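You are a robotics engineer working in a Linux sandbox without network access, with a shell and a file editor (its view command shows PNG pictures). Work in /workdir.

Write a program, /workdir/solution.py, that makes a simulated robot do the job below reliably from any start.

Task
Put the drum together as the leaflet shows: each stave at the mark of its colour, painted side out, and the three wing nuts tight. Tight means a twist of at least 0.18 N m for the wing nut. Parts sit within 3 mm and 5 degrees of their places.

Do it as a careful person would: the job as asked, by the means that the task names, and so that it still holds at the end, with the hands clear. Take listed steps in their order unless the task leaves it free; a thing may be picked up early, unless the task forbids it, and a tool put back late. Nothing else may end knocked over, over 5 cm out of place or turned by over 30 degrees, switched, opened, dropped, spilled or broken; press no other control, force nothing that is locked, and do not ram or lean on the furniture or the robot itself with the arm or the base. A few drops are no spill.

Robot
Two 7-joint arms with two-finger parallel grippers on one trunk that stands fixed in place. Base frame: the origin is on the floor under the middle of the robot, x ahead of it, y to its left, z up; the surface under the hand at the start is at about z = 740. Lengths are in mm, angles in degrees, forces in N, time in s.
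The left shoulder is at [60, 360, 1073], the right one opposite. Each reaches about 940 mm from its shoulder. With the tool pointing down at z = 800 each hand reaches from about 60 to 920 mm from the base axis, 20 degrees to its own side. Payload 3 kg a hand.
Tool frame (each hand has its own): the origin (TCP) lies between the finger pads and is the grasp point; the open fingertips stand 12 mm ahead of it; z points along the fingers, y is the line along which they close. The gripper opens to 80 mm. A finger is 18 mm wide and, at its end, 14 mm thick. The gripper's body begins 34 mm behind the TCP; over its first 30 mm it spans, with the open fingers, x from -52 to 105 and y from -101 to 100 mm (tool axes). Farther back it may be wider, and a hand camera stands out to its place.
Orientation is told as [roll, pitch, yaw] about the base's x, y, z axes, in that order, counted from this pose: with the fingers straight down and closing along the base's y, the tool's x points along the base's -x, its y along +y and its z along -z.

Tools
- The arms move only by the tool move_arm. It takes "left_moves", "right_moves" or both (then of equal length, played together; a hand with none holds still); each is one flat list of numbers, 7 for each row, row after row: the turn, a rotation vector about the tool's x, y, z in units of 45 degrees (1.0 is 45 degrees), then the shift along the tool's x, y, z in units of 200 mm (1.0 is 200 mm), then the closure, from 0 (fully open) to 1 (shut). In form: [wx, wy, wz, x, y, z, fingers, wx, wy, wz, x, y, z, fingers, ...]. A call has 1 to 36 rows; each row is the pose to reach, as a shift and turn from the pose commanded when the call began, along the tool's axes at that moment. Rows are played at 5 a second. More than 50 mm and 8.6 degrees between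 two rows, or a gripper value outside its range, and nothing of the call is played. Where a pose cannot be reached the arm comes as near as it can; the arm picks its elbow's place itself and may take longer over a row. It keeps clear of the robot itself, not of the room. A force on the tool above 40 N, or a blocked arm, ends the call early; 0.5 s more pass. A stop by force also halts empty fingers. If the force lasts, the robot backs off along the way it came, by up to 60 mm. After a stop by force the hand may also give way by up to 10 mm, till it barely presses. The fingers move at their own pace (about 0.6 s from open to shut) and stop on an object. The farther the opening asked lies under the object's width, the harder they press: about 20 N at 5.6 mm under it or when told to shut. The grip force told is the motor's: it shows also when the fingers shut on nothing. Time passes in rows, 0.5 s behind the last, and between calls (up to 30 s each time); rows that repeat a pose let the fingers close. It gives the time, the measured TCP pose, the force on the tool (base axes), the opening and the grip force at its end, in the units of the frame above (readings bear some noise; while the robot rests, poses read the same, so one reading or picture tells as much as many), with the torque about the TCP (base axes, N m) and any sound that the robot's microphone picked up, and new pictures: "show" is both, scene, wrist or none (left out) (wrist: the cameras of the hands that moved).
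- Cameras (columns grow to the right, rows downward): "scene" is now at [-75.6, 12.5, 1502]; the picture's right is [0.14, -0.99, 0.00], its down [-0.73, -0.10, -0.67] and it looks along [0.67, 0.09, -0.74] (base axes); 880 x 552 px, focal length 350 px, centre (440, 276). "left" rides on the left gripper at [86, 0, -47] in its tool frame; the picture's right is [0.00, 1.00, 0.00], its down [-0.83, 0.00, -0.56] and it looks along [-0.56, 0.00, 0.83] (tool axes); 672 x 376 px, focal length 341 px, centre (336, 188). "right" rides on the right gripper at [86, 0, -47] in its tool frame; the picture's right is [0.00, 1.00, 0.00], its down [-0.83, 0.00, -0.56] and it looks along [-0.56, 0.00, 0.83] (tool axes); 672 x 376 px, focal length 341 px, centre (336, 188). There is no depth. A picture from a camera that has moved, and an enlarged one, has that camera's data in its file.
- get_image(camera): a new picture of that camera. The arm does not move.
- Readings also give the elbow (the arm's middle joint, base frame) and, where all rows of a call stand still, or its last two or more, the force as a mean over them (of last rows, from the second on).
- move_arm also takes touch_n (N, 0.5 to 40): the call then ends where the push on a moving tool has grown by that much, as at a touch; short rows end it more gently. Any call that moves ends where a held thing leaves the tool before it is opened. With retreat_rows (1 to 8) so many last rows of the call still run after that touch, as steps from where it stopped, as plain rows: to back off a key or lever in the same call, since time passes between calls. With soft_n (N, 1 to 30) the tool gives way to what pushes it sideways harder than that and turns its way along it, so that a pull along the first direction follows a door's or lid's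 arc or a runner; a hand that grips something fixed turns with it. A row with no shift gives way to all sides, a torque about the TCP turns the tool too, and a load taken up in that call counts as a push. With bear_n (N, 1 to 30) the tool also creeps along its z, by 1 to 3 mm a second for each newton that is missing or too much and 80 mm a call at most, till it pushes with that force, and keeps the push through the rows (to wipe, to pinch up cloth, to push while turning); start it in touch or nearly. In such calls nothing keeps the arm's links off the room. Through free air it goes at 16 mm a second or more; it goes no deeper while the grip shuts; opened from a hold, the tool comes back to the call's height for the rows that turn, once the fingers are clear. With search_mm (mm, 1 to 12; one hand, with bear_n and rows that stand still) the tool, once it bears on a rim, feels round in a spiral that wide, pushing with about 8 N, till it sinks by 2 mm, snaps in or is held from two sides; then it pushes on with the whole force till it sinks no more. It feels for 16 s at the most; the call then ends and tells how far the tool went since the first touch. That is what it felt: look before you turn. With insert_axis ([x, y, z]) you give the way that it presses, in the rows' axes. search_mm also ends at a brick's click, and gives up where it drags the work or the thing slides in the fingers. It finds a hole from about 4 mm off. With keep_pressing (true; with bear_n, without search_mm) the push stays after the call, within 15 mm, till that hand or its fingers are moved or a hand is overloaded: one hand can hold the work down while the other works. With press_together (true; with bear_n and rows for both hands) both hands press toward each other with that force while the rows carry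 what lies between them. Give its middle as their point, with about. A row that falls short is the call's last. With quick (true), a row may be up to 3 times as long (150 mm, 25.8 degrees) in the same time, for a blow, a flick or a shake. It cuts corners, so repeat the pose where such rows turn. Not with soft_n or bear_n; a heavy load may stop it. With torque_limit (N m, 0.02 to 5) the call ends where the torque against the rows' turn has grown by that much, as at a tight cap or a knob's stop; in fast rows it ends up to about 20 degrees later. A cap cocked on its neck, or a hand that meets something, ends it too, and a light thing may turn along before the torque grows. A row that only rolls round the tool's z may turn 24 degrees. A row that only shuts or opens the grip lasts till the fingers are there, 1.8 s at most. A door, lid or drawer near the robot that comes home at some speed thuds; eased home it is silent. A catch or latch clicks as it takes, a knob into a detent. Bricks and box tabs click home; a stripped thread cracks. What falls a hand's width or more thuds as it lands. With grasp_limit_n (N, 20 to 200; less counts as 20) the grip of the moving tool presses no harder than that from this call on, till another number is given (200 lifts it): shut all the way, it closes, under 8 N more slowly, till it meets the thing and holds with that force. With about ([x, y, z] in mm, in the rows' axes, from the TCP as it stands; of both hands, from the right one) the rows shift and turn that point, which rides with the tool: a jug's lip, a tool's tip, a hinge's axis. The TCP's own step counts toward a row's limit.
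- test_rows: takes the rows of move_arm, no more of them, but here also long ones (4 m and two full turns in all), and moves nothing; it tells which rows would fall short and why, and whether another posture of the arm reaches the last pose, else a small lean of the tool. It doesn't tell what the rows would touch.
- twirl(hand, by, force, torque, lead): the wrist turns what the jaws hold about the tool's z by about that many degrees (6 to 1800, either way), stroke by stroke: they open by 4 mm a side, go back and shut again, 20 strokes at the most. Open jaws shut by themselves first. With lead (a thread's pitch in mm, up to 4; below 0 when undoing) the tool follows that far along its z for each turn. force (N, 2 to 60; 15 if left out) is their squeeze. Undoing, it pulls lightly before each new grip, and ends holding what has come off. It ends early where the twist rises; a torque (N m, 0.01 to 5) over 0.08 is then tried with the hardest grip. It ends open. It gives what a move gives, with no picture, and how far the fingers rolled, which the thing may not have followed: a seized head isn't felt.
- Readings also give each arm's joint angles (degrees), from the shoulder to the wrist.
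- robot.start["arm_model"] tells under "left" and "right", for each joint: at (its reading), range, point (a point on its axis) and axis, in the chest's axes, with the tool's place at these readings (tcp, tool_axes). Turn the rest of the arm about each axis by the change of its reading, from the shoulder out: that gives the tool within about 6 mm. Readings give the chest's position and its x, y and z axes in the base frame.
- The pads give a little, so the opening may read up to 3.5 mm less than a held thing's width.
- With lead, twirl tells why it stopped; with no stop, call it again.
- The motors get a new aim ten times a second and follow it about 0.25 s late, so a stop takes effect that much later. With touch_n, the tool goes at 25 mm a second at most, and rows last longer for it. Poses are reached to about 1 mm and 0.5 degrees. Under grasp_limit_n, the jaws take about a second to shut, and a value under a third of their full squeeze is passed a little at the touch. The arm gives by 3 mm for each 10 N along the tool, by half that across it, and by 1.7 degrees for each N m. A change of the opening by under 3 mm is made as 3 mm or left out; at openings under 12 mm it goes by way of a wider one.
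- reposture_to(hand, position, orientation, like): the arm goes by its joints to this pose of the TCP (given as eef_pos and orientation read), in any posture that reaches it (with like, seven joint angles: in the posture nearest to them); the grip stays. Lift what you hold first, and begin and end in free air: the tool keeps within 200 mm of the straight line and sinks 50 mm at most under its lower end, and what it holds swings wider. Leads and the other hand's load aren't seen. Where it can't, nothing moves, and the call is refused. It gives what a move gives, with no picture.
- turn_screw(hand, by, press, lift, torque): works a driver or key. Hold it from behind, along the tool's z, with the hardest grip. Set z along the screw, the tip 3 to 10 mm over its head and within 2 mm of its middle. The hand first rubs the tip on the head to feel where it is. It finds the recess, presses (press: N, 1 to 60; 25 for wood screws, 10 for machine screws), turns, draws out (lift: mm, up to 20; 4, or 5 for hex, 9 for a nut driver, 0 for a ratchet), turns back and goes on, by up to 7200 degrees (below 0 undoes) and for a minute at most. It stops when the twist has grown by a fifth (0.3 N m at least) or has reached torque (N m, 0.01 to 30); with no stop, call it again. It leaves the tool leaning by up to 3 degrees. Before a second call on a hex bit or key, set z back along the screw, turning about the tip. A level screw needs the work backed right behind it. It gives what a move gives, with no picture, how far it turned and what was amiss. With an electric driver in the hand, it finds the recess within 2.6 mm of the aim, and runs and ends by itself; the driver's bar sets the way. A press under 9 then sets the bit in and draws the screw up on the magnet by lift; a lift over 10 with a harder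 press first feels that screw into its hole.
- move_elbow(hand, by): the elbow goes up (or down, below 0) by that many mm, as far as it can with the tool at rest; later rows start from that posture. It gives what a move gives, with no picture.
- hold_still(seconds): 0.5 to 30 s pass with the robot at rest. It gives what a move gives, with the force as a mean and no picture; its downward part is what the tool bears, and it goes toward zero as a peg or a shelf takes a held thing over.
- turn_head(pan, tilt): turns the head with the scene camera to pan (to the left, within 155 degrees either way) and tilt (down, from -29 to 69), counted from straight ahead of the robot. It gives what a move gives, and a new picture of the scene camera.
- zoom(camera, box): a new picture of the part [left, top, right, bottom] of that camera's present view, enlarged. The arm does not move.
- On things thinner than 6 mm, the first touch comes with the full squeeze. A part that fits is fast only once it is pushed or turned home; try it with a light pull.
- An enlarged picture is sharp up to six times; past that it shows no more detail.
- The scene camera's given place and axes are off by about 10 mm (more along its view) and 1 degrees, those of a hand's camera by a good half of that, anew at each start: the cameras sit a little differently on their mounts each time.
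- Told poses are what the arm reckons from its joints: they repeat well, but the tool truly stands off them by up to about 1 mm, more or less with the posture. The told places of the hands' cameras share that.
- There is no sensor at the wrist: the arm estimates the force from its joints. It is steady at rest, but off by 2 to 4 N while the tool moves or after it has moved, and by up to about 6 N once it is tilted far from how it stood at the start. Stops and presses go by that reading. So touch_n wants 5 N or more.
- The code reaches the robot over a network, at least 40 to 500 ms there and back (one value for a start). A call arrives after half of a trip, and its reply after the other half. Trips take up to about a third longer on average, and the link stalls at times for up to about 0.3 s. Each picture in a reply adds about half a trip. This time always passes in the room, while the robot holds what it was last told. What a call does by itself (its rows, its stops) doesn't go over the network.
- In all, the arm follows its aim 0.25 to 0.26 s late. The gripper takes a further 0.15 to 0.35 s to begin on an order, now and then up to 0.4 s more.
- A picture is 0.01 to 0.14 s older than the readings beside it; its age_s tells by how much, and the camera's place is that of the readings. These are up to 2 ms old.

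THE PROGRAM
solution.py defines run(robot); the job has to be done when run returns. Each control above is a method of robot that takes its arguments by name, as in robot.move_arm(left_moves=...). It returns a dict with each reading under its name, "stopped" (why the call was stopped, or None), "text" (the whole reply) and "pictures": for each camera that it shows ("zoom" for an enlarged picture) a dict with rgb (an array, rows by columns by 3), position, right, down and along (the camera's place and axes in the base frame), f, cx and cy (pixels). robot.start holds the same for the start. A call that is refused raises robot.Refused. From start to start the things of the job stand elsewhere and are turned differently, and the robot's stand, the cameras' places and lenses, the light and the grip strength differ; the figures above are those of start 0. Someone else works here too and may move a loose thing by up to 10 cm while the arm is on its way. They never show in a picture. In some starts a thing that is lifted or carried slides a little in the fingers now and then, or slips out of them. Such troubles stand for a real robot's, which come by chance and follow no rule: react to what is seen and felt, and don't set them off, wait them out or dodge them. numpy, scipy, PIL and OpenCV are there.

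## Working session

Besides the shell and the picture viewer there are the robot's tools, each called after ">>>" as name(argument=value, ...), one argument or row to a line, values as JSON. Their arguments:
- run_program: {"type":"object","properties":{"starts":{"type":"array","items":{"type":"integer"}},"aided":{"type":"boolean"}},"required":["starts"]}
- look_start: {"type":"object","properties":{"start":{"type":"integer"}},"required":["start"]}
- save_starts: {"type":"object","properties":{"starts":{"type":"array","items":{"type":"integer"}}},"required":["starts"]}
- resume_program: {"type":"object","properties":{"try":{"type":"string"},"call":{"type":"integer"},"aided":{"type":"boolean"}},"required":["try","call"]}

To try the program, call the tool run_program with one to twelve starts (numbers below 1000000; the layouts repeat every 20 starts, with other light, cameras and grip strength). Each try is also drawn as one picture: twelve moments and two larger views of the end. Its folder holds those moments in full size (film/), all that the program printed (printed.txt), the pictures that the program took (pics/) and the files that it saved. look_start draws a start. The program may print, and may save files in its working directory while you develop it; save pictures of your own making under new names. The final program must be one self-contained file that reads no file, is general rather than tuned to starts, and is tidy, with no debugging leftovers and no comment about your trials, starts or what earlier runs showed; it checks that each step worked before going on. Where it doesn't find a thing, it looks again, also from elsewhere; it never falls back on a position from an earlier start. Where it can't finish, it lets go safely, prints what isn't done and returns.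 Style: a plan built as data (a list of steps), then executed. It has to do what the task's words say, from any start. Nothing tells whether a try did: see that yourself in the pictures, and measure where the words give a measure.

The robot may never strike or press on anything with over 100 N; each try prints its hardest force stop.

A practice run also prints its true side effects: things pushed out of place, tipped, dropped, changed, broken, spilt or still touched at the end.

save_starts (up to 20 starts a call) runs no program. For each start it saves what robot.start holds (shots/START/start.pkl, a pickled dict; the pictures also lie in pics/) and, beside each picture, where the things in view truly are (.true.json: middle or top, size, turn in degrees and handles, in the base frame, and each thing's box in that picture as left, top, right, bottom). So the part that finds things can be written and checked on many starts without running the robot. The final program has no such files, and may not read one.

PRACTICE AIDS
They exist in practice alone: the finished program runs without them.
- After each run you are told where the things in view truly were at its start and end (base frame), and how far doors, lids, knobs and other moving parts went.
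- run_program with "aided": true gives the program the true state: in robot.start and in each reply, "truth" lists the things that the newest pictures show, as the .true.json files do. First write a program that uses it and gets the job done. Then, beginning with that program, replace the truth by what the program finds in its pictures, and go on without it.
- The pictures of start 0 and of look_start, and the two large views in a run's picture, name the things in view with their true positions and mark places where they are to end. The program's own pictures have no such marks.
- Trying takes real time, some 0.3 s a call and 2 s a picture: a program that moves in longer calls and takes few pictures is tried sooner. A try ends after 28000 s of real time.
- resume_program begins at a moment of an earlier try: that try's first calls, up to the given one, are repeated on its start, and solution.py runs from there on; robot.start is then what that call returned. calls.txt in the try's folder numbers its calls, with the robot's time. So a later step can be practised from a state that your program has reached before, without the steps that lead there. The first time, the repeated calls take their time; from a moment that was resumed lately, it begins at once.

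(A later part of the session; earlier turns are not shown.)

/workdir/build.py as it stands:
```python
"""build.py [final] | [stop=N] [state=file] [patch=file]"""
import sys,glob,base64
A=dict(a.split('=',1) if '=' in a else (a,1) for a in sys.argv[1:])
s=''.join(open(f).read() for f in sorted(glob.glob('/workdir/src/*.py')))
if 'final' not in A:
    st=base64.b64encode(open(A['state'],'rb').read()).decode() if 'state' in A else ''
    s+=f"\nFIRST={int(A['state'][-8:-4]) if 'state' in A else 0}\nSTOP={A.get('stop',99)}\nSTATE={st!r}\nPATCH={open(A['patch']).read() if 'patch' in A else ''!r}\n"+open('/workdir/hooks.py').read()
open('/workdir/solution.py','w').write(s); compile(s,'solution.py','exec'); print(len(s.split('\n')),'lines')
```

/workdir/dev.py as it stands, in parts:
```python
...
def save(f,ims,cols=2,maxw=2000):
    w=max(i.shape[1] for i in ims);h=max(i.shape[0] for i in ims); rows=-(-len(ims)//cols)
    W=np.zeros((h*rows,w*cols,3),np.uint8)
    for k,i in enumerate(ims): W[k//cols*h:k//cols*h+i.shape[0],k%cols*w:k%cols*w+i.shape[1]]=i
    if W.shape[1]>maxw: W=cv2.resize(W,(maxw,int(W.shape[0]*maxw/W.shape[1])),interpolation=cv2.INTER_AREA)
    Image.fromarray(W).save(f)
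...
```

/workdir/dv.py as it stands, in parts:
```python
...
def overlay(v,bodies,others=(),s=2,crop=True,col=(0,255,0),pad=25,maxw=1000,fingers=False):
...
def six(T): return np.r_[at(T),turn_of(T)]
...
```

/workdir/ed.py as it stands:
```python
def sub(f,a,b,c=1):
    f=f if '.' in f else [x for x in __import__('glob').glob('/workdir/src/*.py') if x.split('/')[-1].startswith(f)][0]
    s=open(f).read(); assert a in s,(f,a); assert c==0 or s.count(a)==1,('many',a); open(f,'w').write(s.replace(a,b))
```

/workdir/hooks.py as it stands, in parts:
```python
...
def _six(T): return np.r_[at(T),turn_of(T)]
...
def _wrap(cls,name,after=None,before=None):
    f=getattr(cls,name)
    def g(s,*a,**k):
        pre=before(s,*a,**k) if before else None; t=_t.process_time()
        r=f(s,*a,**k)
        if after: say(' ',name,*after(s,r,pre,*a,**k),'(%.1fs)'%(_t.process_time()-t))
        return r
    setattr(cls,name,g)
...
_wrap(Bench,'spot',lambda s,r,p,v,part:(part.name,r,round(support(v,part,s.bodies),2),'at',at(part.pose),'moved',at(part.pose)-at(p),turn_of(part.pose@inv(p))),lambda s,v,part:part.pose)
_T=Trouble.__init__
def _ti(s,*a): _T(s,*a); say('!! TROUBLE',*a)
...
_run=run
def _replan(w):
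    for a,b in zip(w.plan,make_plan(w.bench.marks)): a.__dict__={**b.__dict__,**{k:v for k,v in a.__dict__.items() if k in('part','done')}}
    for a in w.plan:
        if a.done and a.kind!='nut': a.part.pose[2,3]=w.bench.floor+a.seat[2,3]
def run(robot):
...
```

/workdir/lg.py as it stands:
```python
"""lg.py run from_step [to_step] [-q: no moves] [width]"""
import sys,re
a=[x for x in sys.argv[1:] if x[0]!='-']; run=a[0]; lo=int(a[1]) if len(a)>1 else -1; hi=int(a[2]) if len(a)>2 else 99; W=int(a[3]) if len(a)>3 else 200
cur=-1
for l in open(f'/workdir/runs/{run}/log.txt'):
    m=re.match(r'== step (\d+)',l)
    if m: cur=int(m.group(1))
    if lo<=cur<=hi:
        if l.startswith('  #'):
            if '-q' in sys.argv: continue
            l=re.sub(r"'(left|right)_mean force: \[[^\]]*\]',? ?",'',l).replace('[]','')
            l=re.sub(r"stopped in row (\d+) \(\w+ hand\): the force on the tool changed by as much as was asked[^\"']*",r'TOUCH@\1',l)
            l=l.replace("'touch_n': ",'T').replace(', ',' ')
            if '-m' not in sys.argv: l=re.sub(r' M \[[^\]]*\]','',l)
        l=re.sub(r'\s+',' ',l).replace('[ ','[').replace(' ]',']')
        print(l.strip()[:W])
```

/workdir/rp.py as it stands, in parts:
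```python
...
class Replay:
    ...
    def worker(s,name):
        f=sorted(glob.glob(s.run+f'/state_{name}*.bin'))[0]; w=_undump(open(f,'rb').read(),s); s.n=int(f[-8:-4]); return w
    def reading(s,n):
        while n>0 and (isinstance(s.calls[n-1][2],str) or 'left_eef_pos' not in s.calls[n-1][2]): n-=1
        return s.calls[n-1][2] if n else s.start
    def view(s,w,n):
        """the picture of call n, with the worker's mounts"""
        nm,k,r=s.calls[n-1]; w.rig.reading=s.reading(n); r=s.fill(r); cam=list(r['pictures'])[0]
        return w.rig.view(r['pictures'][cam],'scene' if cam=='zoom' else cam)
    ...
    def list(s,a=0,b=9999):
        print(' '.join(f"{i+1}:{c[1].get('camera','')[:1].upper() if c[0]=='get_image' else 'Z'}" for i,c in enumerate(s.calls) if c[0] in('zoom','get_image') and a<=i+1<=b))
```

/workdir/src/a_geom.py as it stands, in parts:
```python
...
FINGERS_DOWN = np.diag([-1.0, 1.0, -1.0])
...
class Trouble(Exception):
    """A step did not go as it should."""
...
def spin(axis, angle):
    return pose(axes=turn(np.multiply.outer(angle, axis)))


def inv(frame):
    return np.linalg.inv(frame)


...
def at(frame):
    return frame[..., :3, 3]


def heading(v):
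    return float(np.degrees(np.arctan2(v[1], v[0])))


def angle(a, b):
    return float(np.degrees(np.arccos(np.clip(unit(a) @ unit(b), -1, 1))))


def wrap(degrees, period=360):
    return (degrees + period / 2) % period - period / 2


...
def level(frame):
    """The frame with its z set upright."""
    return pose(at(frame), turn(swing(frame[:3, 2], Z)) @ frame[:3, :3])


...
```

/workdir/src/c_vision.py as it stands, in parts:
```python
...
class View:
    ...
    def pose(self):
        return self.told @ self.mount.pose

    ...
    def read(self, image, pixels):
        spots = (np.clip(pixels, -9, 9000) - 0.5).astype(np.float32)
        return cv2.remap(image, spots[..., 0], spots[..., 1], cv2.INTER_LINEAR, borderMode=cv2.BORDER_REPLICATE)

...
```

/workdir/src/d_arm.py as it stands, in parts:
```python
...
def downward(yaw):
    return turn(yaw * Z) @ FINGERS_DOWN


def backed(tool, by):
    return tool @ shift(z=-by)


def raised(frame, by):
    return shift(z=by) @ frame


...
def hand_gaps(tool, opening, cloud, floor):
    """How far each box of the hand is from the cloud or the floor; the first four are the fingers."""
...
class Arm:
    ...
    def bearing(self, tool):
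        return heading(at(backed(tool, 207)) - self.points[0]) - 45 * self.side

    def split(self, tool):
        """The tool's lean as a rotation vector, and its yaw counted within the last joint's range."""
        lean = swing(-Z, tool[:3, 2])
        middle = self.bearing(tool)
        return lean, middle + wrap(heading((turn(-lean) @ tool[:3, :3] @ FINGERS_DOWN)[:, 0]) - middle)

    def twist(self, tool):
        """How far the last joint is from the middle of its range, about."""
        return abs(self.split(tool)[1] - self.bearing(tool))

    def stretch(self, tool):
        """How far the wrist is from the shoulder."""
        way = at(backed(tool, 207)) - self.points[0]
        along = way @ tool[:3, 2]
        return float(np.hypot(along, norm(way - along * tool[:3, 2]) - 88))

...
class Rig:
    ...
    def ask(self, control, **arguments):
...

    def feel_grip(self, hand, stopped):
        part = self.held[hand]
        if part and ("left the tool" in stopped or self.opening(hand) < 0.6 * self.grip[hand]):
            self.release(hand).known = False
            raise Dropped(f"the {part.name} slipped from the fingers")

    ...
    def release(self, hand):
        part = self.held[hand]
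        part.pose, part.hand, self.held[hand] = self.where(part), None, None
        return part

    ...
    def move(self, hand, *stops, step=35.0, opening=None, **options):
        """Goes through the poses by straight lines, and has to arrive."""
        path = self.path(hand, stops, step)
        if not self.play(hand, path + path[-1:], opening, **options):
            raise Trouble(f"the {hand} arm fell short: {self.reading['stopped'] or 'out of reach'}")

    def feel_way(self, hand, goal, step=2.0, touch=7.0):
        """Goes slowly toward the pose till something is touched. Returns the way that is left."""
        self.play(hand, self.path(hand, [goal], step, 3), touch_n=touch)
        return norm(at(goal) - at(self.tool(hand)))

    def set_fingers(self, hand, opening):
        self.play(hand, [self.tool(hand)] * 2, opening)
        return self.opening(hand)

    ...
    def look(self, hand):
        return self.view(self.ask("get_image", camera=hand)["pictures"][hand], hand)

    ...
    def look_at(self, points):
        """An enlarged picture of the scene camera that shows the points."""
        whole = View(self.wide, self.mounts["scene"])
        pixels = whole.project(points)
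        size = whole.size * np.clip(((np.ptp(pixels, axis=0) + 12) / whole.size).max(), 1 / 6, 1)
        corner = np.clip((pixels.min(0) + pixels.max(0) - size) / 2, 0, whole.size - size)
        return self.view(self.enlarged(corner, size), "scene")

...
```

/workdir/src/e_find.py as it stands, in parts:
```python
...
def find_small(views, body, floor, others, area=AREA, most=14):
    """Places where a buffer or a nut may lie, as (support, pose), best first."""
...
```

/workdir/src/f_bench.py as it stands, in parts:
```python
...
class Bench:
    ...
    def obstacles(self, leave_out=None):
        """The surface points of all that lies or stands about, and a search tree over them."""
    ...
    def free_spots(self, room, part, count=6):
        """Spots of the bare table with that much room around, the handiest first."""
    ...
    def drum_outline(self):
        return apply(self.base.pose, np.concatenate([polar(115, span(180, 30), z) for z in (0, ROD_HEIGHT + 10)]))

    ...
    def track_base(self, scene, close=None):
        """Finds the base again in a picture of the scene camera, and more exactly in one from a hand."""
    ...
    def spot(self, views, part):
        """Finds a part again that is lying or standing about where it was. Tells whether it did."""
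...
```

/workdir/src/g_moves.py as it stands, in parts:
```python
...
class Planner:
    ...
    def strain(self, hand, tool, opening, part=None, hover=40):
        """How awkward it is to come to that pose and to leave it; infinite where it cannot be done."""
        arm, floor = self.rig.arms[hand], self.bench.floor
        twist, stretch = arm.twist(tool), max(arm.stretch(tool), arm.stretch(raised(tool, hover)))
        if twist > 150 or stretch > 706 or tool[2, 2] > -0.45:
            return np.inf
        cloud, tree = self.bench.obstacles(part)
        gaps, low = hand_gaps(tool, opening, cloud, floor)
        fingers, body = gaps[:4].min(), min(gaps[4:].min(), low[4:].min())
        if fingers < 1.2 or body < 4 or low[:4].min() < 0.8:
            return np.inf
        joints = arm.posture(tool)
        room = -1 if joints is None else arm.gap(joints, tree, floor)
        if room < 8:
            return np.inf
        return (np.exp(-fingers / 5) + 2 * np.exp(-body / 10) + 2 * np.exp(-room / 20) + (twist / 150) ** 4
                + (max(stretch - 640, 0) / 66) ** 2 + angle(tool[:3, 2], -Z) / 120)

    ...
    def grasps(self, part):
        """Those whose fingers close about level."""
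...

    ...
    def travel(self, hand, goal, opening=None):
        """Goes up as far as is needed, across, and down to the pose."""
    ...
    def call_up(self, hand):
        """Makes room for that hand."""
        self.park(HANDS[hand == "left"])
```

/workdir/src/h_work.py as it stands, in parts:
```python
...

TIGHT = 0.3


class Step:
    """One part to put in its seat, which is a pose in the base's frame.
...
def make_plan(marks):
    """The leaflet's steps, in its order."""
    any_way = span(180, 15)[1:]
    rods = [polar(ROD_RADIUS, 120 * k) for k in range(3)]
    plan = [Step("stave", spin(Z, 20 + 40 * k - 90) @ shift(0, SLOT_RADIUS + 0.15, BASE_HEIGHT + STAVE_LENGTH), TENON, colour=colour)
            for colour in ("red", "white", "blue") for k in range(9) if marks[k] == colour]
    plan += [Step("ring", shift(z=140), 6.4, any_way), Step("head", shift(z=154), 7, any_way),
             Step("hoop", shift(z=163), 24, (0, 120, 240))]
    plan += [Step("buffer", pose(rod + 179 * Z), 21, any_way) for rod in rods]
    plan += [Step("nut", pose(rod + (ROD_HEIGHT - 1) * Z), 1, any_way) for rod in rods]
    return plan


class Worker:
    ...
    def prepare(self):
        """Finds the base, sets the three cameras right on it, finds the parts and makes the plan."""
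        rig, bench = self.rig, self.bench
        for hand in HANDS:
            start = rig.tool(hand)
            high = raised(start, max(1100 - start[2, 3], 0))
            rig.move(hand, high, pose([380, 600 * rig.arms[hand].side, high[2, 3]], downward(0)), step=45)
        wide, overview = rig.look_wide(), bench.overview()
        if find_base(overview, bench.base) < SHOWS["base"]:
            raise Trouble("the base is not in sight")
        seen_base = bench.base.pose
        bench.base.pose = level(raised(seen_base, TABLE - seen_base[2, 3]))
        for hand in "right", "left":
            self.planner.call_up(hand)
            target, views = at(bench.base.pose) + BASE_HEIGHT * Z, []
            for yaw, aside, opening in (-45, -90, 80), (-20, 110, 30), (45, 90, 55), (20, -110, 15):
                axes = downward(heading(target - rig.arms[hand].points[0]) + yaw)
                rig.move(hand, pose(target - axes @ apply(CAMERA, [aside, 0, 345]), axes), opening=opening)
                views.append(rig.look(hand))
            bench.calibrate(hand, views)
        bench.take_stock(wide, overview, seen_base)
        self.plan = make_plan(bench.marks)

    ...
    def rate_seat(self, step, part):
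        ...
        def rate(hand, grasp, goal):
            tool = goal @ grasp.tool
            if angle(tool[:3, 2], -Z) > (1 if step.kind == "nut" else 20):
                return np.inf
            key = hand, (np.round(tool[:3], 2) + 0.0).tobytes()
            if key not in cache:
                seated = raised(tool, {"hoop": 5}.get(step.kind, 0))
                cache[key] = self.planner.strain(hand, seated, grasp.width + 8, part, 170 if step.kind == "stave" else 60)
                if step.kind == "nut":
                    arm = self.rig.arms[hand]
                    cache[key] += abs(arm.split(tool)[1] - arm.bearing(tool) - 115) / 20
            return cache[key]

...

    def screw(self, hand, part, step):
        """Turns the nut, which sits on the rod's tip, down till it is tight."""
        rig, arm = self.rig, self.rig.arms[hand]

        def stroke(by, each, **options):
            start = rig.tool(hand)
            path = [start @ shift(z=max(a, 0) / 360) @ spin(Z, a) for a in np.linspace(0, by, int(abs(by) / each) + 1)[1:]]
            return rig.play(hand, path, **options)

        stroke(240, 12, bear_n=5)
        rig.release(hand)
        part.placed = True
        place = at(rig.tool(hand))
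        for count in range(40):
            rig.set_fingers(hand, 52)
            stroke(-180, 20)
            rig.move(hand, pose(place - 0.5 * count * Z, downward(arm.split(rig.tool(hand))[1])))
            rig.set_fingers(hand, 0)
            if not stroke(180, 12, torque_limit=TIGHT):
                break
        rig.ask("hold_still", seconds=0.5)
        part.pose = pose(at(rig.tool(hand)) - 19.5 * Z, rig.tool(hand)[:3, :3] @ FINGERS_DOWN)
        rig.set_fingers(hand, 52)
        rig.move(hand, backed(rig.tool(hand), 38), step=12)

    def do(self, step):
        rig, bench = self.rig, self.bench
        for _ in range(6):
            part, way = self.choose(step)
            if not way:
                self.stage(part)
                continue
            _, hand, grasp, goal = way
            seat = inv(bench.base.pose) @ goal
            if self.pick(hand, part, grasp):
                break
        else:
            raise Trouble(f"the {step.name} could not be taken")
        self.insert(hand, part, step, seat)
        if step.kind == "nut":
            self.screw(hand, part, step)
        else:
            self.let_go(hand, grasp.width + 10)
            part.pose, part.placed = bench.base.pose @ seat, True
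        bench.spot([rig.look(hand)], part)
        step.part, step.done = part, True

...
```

View /workdir/runs/026_start1/film.png

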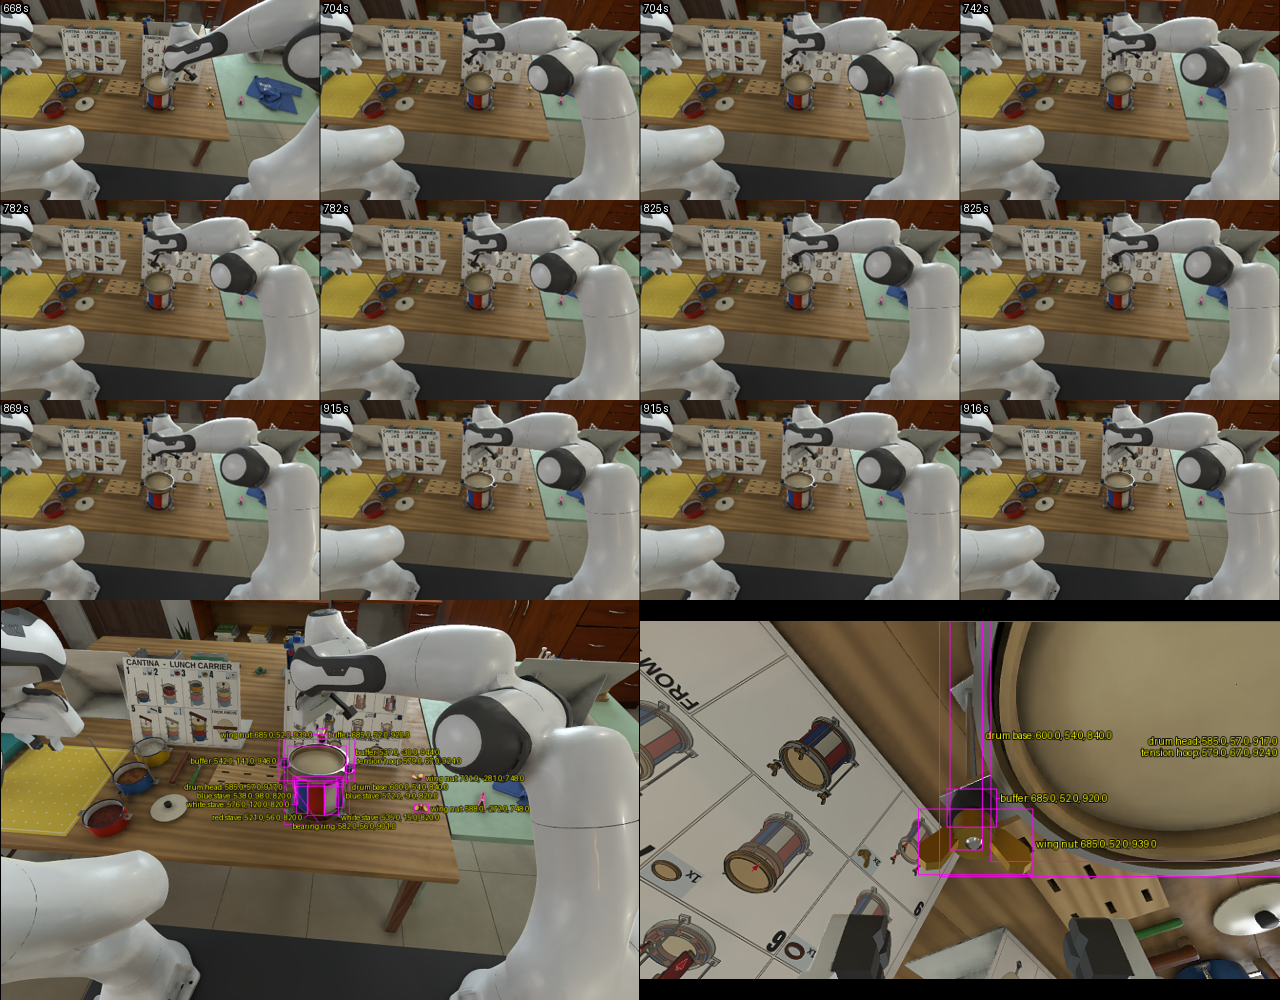

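```bash
cd /workdir; python - <<'EOF'
from ed import sub
s=open('src/h_work.py').read()
a=s.index("    def screw(self"); b=s.index("    def do(self")
s=s[:a]+'''    def start_nut(self, hand, nut):
        """Turns the nut, which sits on the rod's tip, onto the thread and down till it nearly meets the buffer."""
        rig = self.rig
        rig.roll(hand, 250, 12, bear_n=5)
        rig.release(hand).placed = True
        rig.set_fingers(hand, WINGS_OPEN)
        self.wind(hand, nut, 360 * (nut.pose[2, 3] - self.bench.floor - NUT_SEAT - 1) / PITCH, 12, SNUG)

    def wind(self, hand, nut, by, each, torque):
        """Turns the nut between the open fingers, stroke by stroke. Returns the turn till it was tight, or None."""
        rig, arm, turned = self.rig, self.rig.arms[hand], 0
        while turned < by - 5:
            if arm.wrist(rig.tool(hand)) < -30:
                rig.roll(hand, -180, 20)
            rig.move(hand, pose(at(nut.pose) + WING_HEIGHT * Z, downward(arm.split(rig.tool(hand))[1])))
            if abs(rig.set_fingers(hand, 0) - WING_SPAN) > 3:
                rig.set_fingers(hand, WINGS_OPEN)
                raise Trouble("the fingers missed the nut's wings")
            stroke, stopped = rig.roll(hand, min(by - turned, 150 + arm.wrist(rig.tool(hand)), 180), each, torque_limit=torque)
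            nut.pose = raised(nut.pose, -PITCH * stroke / 360) @ spin(Z, -stroke)
            turned += stroke
            rig.set_fingers(hand, WINGS_OPEN)
            if stopped:
                return turned
        return None

    def tighten(self, step):
        """Goes round the nuts, half a turn at a time so that the hoop stays level, till none gives any more."""
        rig, bench, planner = self.rig, self.bench, self.planner
        nuts, firm = [s.part for s in self.plan if s.kind == "nut"], 0
        for nut in nuts * 10:
            ways = [(planner.strain(hand, tool, WINGS_OPEN, nut) + 0.5 * (at(rig.tool(hand))[1] ** 2 > 500 ** 2), hand, tool)
                    for hand in HANDS for tool in (level(nut.pose) @ spin(Z, a) @ pose(WING_HEIGHT * Z, FINGERS_DOWN) for a in (0, 180))
                    if rig.arms[hand].wrist(tool) > -30]
            _, hand, tool = min(ways, key=lambda w: w[0])
            planner.call_up(hand)
            planner.travel(hand, backed(tool, 38), WINGS_OPEN)
            close = rig.look(hand)
            bench.track_base(rig.look_at(bench.drum_outline()), close)
            bench.spot([close], nut)
            rig.feel_way(hand, pose(at(nut.pose) + WING_HEIGHT * Z, tool[:3, :3]), 4)
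            turned = self.wind(hand, nut, 180, 3, TIGHT)
            rig.move(hand, backed(rig.tool(hand), 38), step=12)
            firm = firm + 1 if turned is not None and turned < 30 else int(turned is not None)
            if firm == 3:
                step.done = True
                return
        raise Trouble("the nuts do not get tight")

'''+s[b:]
s=s.replace("TIGHT = 0.3\n","SNUG, TIGHT = 0.25, 0.3\nPITCH, NUT_SEAT = 1.0, 191.0\nWING_HEIGHT, WING_SPAN, WINGS_OPEN = 19.0, 39.3, 54.0\n")
s=s.replace("            self.screw(hand, part, step)\n","            self.start_nut(hand, part)\n            rig.move(hand, backed(rig.tool(hand), 38), step=12)\n")
s=s.replace("    return plan\n","    return plan + [Step(\"tighten\", None, 0)]\n")
s=s.replace("        rig, bench = self.rig, self.bench\n        for _ in range(6):","        rig, bench = self.rig, self.bench\n        if step.kind == \"tighten\":\n            return self.tighten(step)\n        for _ in range(6):")
s=s.replace("abs(arm.split(tool)[1] - arm.bearing(tool) - 115) / 20","abs(arm.wrist(tool) - 115) / 20").replace("                    arm = self.rig.arms[hand]\n                    cache[key] += abs(arm.wrist","                    cache[key] += abs(self.rig.arms[hand].wrist")
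open('src/h_work.py','w').write(s)
sub('d_','''    def twist(self, tool):
        """How far the last joint is from the middle of its range, about."""
        return abs(self.split(tool)[1] - self.bearing(tool))''','''    def wrist(self, tool):
        """How far the last joint is from the middle of its range, about; turning a nut on makes it less."""
        return self.split(tool)[1] - self.bearing(tool)''')
sub('g_','twist, stretch = arm.twist(tool),','twist, stretch = abs(arm.wrist(tool)),')
sub('d_','''    def feel_grip(''','''    def roll(self, hand, by, each, **options):
        """Turns the tool about its z, following a thread where it turns forward. Returns the turn and whether it was stopped."""
        start = self.tool(hand)
        angles = np.linspace(0, by, int(np.ceil(abs(by) / each)) + 1)[1:37]
        rows = [float(v) for a in angles for v in (0, 0, a / 45, 0, 0, PITCH * max(a, 0) / 360 / 200, self.closure[hand])]
        stopped = self.ask("move_arm", **{hand + "_moves": rows}, **options)["stopped"]
        self.feel_grip(hand, stopped or "")
        return by / 2 + wrap(heading((inv(start) @ self.tool(hand))[:, 0]) - by / 2), bool(stopped)

    def feel_grip(''')
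sub('hooks.py',"def _replan(w):\n","def _replan(w):\n    w.plan+=make_plan(w.bench.marks)[len(w.plan):]\n")
sub('hooks.py',"a.done and a.kind!='nut'","a.done and a.kind not in('nut','tighten')")
sub('hooks.py',"_T=Trouble","_wrap(Worker,'wind',lambda s,r,p,h,nut,*a:(h,a,r,_six(nut.pose)))\n_T=Trouble")
EOF
python build.py state=runs/024_start1/state_15_0430.bin
```

```text
1649 lines
```

>>> resume_program(
  try="runs/024_start1",
  call=430,
)

```text
start 1: the program ran to its end; ended at 779 s after 60 calls; force stops 0; side effects: none; picture: runs/027_start1/film.png
truly, at the start (base frame, mm): drum base middle [598.0, 55.0, 840.0], turned -90.0 degrees; red stave middle [635.0, 384.0, 814.0], turned -92.0 degrees; white stave middle [678.0, 305.0, 814.0], turned -92.0 degrees; blue stave middle [721.0, 225.0, 814.0], turned -92.0 degrees; red stave middle [675.0, 227.0, 814.0], turned -92.0 degrees; white stave middle [727.0, 381.0, 814.0], turned -92.0 degrees; blue stave middle [632.0, 306.0, 814.0], turned -92.0 degrees; red stave middle [724.0, 303.0, 814.0], turned -92.0 degrees; white stave middle [629.0, 228.0, 814.0], turned -92.0 degrees; blue stave middle [681.0, 383.0, 814.0], turned -92.0 degrees; bearing ring middle [477.0, -169.0, 750.0], turned 93.0 degrees; drum head middle [675.0, -150.0, 751.0], turned -90.0 degrees; tension hoop middle [483.0, 324.0, 748.0], turned -90.0 degrees; buffer middle [482.0, -291.0, 746.0], turned -161.0 degrees; buffer middle [401.0, -306.0, 746.0], turned -173.0 degrees; buffer middle [523.0, -333.0, 746.0], turned 19.0 degrees
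truly, at the end (base frame, mm): drum base middle [599.0, 55.0, 840.0], turned -91.0 degrees; red stave middle [618.0, 111.0, 820.0], turned 150.0 degrees; white stave middle [536.0, 15.0, 820.0], turned -51.0 degrees; blue stave middle [536.0, 98.0, 820.0], turned -131.0 degrees; blue stave middle [573.0, -8.0, 820.0], turned -10.0 degrees; red stave middle [521.0, 56.0, 820.0], turned -90.0 degrees; white stave middle [575.0, 119.0, 820.0], turned -171.0 degrees; bearing ring middle [585.0, 57.0, 889.0], turned 42.0 degrees; drum head middle [585.0, 57.0, 905.0], turned -98.0 degrees; tension hoop middle [578.0, 67.0, 911.0], turned 29.0 degrees; buffer middle [536.0, -30.0, 925.0], turned -147.0 degrees; buffer middle [684.0, 54.0, 925.0], turned -134.0 degrees; buffer middle [537.0, 141.0, 925.0], turned 144.0 degrees; wing nut middle [684.0, 55.0, 947.0], turned 5.0 degrees; wing nut middle [398.0, -73.0, 748.0], turned 159.0 degrees; red lunch pot middle [446.0, 670.0, 767.0], turned -90.0 degrees
e 1396, in pick
    raise Trouble(f"the fingers missed the {part.name}")
<run_path>.Trouble: the fingers missed the nut
```

```bash
cd /workdir; python lg.py 027_start1 15 16 200 | grep -v -E '^(File|~|\^)' | head -70; python -c "
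from rp import *
R=Replay('027_start1'); R.list(430)"
```

```text
== step 15 nut call 430 t 667.6
choose nut [672.52 -302.87 739.92] (0.88, 'right', 'grasp', array([0. , 0. , 19.5, 0. , -0. , 0.])) (0.5s)
# 431 r 15 t 672.2 [672.1 -304.4 798.0] [0.5 -0.8 31.7] F [0.6 -1.0 -0.4] w 53.6 0.1
spot nut True 0.79 at [672.11 -301.24 739.7] moved [-0.41 1.64 -0.22] [-0.82 0.07 0.05] (0.1s)
# 433 r 2 t 673.4 [672.1 -301.5 785.5] [0.3 -0.2 31.7] F [0.2 0.0 1.1] w 53.6 0.0
# 434 r 7 {T7.0} t 675.4 [671.7 -300.9 759.2] [-0.1 0.0 32.0] F [-0.7 -0.2 0.9] w 53.6 0.1
# 435 r 2 t 677.3 [671.7 -301.1 758.9] [0.0 0.0 32.0] F [-0.6 -0.3 0.6] w 39.0 42.9
# 436 r 5 t 678.8 [671.7 -301.1 783.5] [0.0 0.0 32.0] F [0.3 0.3 -0.4] w 39.0 43.6
# 437 r 27 t 684.9 [682.6 38.9 980.7] [0.3 0.0 -172.9] F [0.4 -0.3 -0.3] w 39.0 42.6
# 438 r 3 t 686.1 [682.9 55.9 980.7] [0.2 0.0 -165.1] F [0.6 -0.9 0.0] w 39.0 43.0
track_base [583.88 55.12 739.89 -0.02 0.03 -0.38] sup [0.66, 0.68] scene off [-1.4 0.57 0.24 0.02 0.03 0.33] (0.3s)
track_held 0.7 [0.8, 0.55] moved [0.56 0. -0.54 -0.32 0.55 -0.33] (0.3s)
# 441 r 3 {T7.0} t 688.1 [683.1 54.9 968.0] [-0.5 -0.4 -165.6] F [0.3 1.4 -0.5] w 39.0 43.1
track_base [584.21 55.1 739.87 -0.03 0.02 -0.39] sup [0.65, 0.69] scene off [-1.17 0.54 0.31 0.02 0.02 0.33] (0.2s)
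track_held 0.7 [0.8, 0.54] moved [0.4 0.05 0.18 0.08 0.1 0.31] (0.3s)
# 444 r 3 t 690.0 [682.5 55.0 961.3] [0.1 -0.5 -165.1] F [1.0 0.3 0.2] w 39.0 42.9
# 445 r 4 t 691.4 [682.4 54.5 961.4] [-0.4 -0.4 -165.6] F [0.0 0.1 0.7] w 39.0 42.9
# 446 r 7 {T7.0} t 693.4 [682.8 54.3 955.6] [-0.4 -0.5 -165.6] F [1.5 0.5 2.0] w 39.0 43.1
# 447 r 1 {T9} t 694.1 [682.8 54.3 955.6] [-0.4 -0.4 -165.6] F [0.4 -0.2 6.0] w 39.0 43.1
# 448 r 21 {'bear_n': 5} t 698.9 [683.5 53.7 954.7] [0.1 0.4 -55.7] F [2.5 1.8 5.3] w 39.0 43.0
# 449 r 2 t 700.7 [683.5 53.7 954.7] [0.0 0.4 -55.7] F [-0.1 0.3 0.9] w 54.0 0.3
# 450 r 9 t 703.2 [682.9 54.1 952.6] [0.3 -0.4 124.4] F [0.4 0.9 -0.9] w 54.0 0.2
# 451 r 2 t 704.2 [682.6 54.4 954.5] [-0.1 -0.1 124.3] F [-0.4 0.3 -0.9] w 54.0 0.1
# 452 r 2 t 706.0 [682.9 54.6 954.5] [-0.1 -0.1 124.3] F [0.0 1.0 -0.2] w 39.0 43.0
# 453 r 15 {'torque_limit': 0.25} t 711.6 [683.9 52.9 954.1] [0.0 -0.1 -55.7] F [3.5 -2.7 1.3] w 39.0 43.1
# 454 r 2 t 713.0 [682.9 54.8 953.8] [0.1 0.1 -55.4] F [1.0 0.3 0.0] w 54.0 0.1
# 455 r 9 t 715.5 [682.0 54.3 954.3] [0.0 -0.1 124.9] F [0.4 -0.4 -0.6] w 54.0 0.1
# 456 r 2 t 716.4 [683.1 55.2 954.4] [-0.1 -0.1 124.6] F [1.5 -1.0 -0.7] w 54.0 0.2
# 457 r 2 t 718.3 [683.1 54.5 954.6] [-0.2 -0.1 124.6] F [-0.6 -1.1 -0.5] w 39.0 42.8
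# 458 r 15 {'torque_limit': 0.25} t 722.3 [684.1 54.0 954.2] [-0.1 0.1 -55.7] F [3.5 -1.0 -0.5] w 39.0 42.7
# 459 r 2 t 723.6 [684.1 54.9 954.4] [-0.1 0.1 -55.7] F [1.2 1.2 0.4] w 54.0 0.1
# 460 r 9 t 726.0 [683.9 54.4 954.2] [-0.3 -0.2 125.0] F [-1.1 -1.0 0.3] w 54.0 0.0
# 461 r 2 t 727.0 [682.9 55.2 953.9] [0.0 0.2 124.6] F [0.0 0.1 -0.4] w 54.0 0.1
# 462 r 2 t 728.8 [683.4 55.5 953.9] [0.0 0.2 124.6] F [3.0 1.1 0.1] w 39.0 42.7
# 463 r 15 {'torque_limit': 0.25} t 735.6 [684.2 53.9 953.3] [0.1 -0.1 -55.3] F [3.8 -1.8 -1.3] w 39.0 43.4
# 464 r 2 t 737.0 [682.4 55.4 953.3] [0.1 -0.1 -55.3] F [1.9 0.5 -1.1] w 54.0 0.1
# 465 r 9 t 739.4 [682.9 55.2 952.8] [0.2 0.3 125.0] F [0.3 1.5 0.2] w 54.0 0.1
# 466 r 2 t 740.4 [683.5 54.5 953.9] [0.0 -0.1 124.3] F [0.7 1.0 0.5] w 54.0 0.0
# 467 r 2 t 742.3 [683.8 54.7 954.0] [-0.1 -0.1 124.6] F [3.1 2.1 -0.3] w 39.0 42.8
# 468 r 15 {'torque_limit': 0.25} t 743.8 [683.9 54.8 953.8] [-0.1 -0.2 95.1] F [2.5 0.7 -0.4] w 39.0 42.9 ['stopped in row 3 (right hand): the torque grew by the amount asked; the commanded pose is n
# 469 r 2 t 745.2 [683.1 54.8 953.9] [-0.1 -0.2 95.1] F [0.9 1.5 -0.6] w 54.0 0.0
wind right (1377.8663023522995, 12, 0.25) 569.6996483644289 [683.06 54.65 934.29 0.72 -0.59 94.55] (0.1s)
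# 470 r 5 t 746.7 [682.9 54.5 992.0] [-0.1 -0.2 95.1] F [1.6 1.5 0.0] w 54.0 0.1
spot nut True 0.71 at [684.17 55.09 934.09] moved [1.11 0.44 -0.19] [-1.04 -0.29 0.58] (0.1s)
== step 16 nut call 471 t 746.7
choose nut [720.74 -286.4 748.52] None (0.1s)
# 472 r 17 t 751.4 [736.8 -279.8 794.5] [-0.2 -0.7 22.1] F [0.4 0.4 0.8] w 54.0 0.3
spot nut True 0.72 at [720.62 -284.67 748.25] moved [-0.12 1.74 -0.27] [-0.33 0.39 0.28] (0.1s)
# 474 r 2 t 752.6 [736.8 -278.0 780.8] [-0.5 -0.2 22.6] F [0.5 -0.4 0.9] w 54.0 0.0
# 475 r 7 {T7.0} t 754.5 [736.4 -277.6 755.6] [-0.5 -0.2 22.6] F [-0.1 -0.7 0.5] w 54.0 0.0
# 476 r 2 t 756.4 [736.4 -277.7 755.5] [-0.5 -0.2 22.2] F [-0.1 -0.8 0.2] w 39.0 42.9
# 477 r 5 t 758.0 [736.3 -277.6 779.0] [-0.5 -0.2 22.2] F [-0.1 0.6 0.0] w 39.0 43.2
# 478 r 16 t 761.8 [420.1 -69.6 783.2] [0.0 -0.4 52.2] F [1.5 -0.9 0.4] w 39.0 42.8
track_held 0.75 [0.71] moved [-0.29 0. 0.01 -0.99 0.21 -0.63] (0.2s)
# 480 r 5 {T7.0} t 763.7 [420.2 -68.4 763.7] [-1.4 -0.9 51.2] F [1.2 0.1 0.3] w 39.0 42.7
# 481 r 8 {T5} t 766.0 [419.3 -68.5 755.7] [-1.4 -0.9 51.2] F [0.3 -0.2 -0.6] w 39.0 42.9 ["TOUCH@8's line as far along as the tool got"]
# 482 r 2 t 767.4 [419.2 -68.5 755.7] [-1.4 -0.9 51.2] F [0.4 0.0 -0.5] w 54.0 0.1
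# 483 r 5 t 769.0 [418.3 -69.3 793.1] [-1.4 -0.9 51.2] F [-0.2 0.5 0.1] w 54.0 0.1
choose nut [408.94 -81.85 748.29] None (0.2s)
# 484 r 4 t 771.7 [419.2 -67.6 793.7] [-0.2 -1.0 52.1] F [0.3 0.8 -0.2] w 54.0 0.1
spot nut True 0.43 at [406.66 -80.45 747.95] moved [-2.28 1.41 -0.34] [0.22 -0.59 2.6] (0.1s)
# 486 r 2 t 772.9 [415.5 -66.6 781.7] [-0.6 -0.7 54.8] F [0.2 0.2 0.0] w 54.0 0.0
# 487 r 7 {T7.0} t 774.9 [416.9 -66.1 754.9] [-0.6 -1.4 54.9] F [-0.5 -0.2 0.8] w 54.0 0.0
# 488 r 2 t 776.6 [417.7 -66.1 754.9] [-0.7 -1.5 54.5] F [0.0 0.2 0.2] w 8.6 43.1
# 489 r 2 t 778.2 [417.7 -66.1 754.9] [-0.7 -1.5 54.5] F [-0.2 0.1 0.2] w 53.8 0.0
# 490 r 3 t 779.4 [415.7 -66.6 793.1] [-0.6 -0.8 54.5] F [0.4 0.6 -0.1] w 53.8 0.1
!! TROUBLE the fingers missed the nut
Traceback (most recent call last):
w=_undump(_b64.b64decode(STATE),rec); w.rig.reading=robot.start; _replan(w); exec(PATCH,globals(),{'w':w}); w.carry_out()
self.do(step)
432:R 439:R 440:Z 442:R 443:Z 471:R 473:R 479:R 485:R
```

```bash
cd /workdir; cat > t4.py <<'EOF'
from rp import *
R=Replay('027_start1'); w=R.worker('16'); b=w.bench; p=w.planner; w.rig.reading=R.reading(471)
nuts=[x for x in b.parts if x.kind=='nut' and not x.placed]
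print(b.free_spots(40,nuts[0],6))
for n in nuts:
    print(six(n.pose), n.pose[:3,2])
    for h in HANDS:
      for g in p.grasps(n):
        t=n.pose@g.tool
        if t[2,2]<-.45:
            gaps,low=hand_gaps(t,g.opening,b.obstacles(n)[0],b.floor)
            print(h,six(g.tool@spin(Y,180)).round(),'lean',round(angle(t[:3,2],-Z)),'camz',round(t[2,0],2),round(p.strain(h,t,g.opening,n),2),'wrist',round(w.rig.arms[h].wrist(t)),round(w.rig.arms[h].stretch(t)),low.round(),gaps.min().round())
    break
EOF
python t4.py | grep -v ^left
```

```text
[array([415.  , -75.  , 740.04]), array([ 460.  , -130.  ,  740.04]), array([ 600.  , -140.  ,  740.04]), array([ 530.  , -155.  ,  740.04]), array([ 670.  , -120.  ,  740.04]), array([ 475.  , -200.  ,  740.04])]
[ 720.74 -286.4   748.52  -17.43   88.16   17.3 ] [0.93 0.38 0.01]
right [ -1.   0.  19.   0. -30.   0.] lean 59 camz 0.86 inf wrist -33 822 [ -4.   5.  -4.   5.   9.  17. -12.  94.  46.  26.] 0.0
right [ -3.   0.  24.   0. -30.   0.] lean 59 camz 0.86 inf wrist -33 826 [-2.  7. -2.  7. 12. 20. -9. 97. 49. 28.] 0.0
right [ -2.   0.  18.   0. -66.   0.] lean 23 camz 0.4 inf wrist -31 688 [-4. 13. -4. 14. 33. 62. 32. 82. 76. 93.] 18.0
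right [ -6.   0.  20.   0. -66.   0.] lean 23 camz 0.4 inf wrist -31 689 [ 0. 18.  1. 18. 38. 66. 37. 87. 81. 98.] 17.0
right [ -2.   0.  18.  -0. -90.  -0.] lean 1 camz -0.01 inf wrist -30 603 [ -2.  18.  -1.  19.  44.  80.  57.  57.  82. 120.] 40.0
right [ -7.   0.  18.  -0. -90.  -0.] lean 1 camz -0.01 0.05 wrist -30 602 [  3.  23.   4.  24.  49.  85.  62.  62.  87. 125.] 41.0
right [  -2.    0.   16.   -0. -120.   -0.] lean 31 camz -0.51 inf wrist -27 536 [-5. 12. -4. 12. 29. 54. 50. -3. 24. 82.] 33.0
right [  -6.    0.   14.   -0. -120.   -0.] lean 31 camz -0.51 inf wrist -27 532 [-0. 16. -0. 16. 33. 58. 54.  1. 28. 86.] 34.0
right [ -1.   0.  19. -47.   0. 174.] lean 59 camz -0.86 inf wrist 147 822 [ -4.   5.  -4.   5.   9.  17.  33. -59. -36.  26.] 0.0
right [ -3.   0.  24. -47.   0. 174.] lean 59 camz -0.86 inf wrist 147 826 [ -2.   7.  -2.   7.  12.  20.  36. -56. -33.  28.] 0.0
right [ -2.   0.  18. -98.   0. 151.] lean 23 camz -0.4 inf wrist 149 688 [-4. 14. -4. 13. 33. 62. 53. 12. 39. 93.] 0.0
right [ -6.   0.  20. -98.   0. 151.] lean 23 camz -0.4 inf wrist 149 689 [ 1. 18.  0. 18. 38. 66. 57. 16. 43. 98.] 0.0
right [  -2.    0.   18. -127.    0.  127.] lean 1 camz 0.01 inf wrist 150 603 [ -1.  19.  -2.  18.  44.  80.  56.  59.  83. 120.] 7.0
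right [  -7.    0.   18. -127.    0.  127.] lean 1 camz 0.01 inf wrist 150 602 [  4.  24.   3.  23.  49.  85.  61.  64.  88. 125.] 7.0
right [  -2.    0.   16. -156.    0.   90.] lean 31 camz 0.51 inf wrist 153 536 [-4. 12. -5. 12. 29. 54. 23. 87. 72. 82.] 45.0
right [  -6.    0.   14. -156.    0.   90.] lean 31 camz 0.51 inf wrist 153 532 [-0. 16. -0. 16. 33. 58. 28. 92. 77. 86.] 49.0
```

```bash
cd /workdir; cat > t4.py <<'EOF'
from rp import *
R=Replay('027_start1'); w=R.worker('16'); b=w.bench
nut=[x for x in b.parts if x.kind=='nut' and not x.placed][0]
ims=[]
v=R.view(w,473); b.spot([v],nut); ims.append(overlay(v,[nut],maxw=600,pad=50))
v=R.view(w,479); ims.append(cv2.resize(v.rgb[176:,216:456],None,fx=2.5,fy=2.5))
v=R.view(w,485)
for q,F in find_small([v],nut,b.floor,b.bodies,np.array([[350,-130],[470,-20]])): print(q,six(F),F[:3,1],F[:3,2]); nut.pose=F; break
ims.append(overlay(v,[nut],maxw=600,pad=50))
save('v/a.png',ims,3)
EOF
python t4.py
```

```text
  spot nut True 0.72 at [ 720.62 -284.67  748.25] moved [-0.12  1.74 -0.27] [-0.33  0.39  0.28] (0.1s)
0.7468482522403492 [406.7  -80.33 747.66 -52.77  73.89  26.95] [-0.75  0.58 -0.32] [0.61 0.8  0.01]
```

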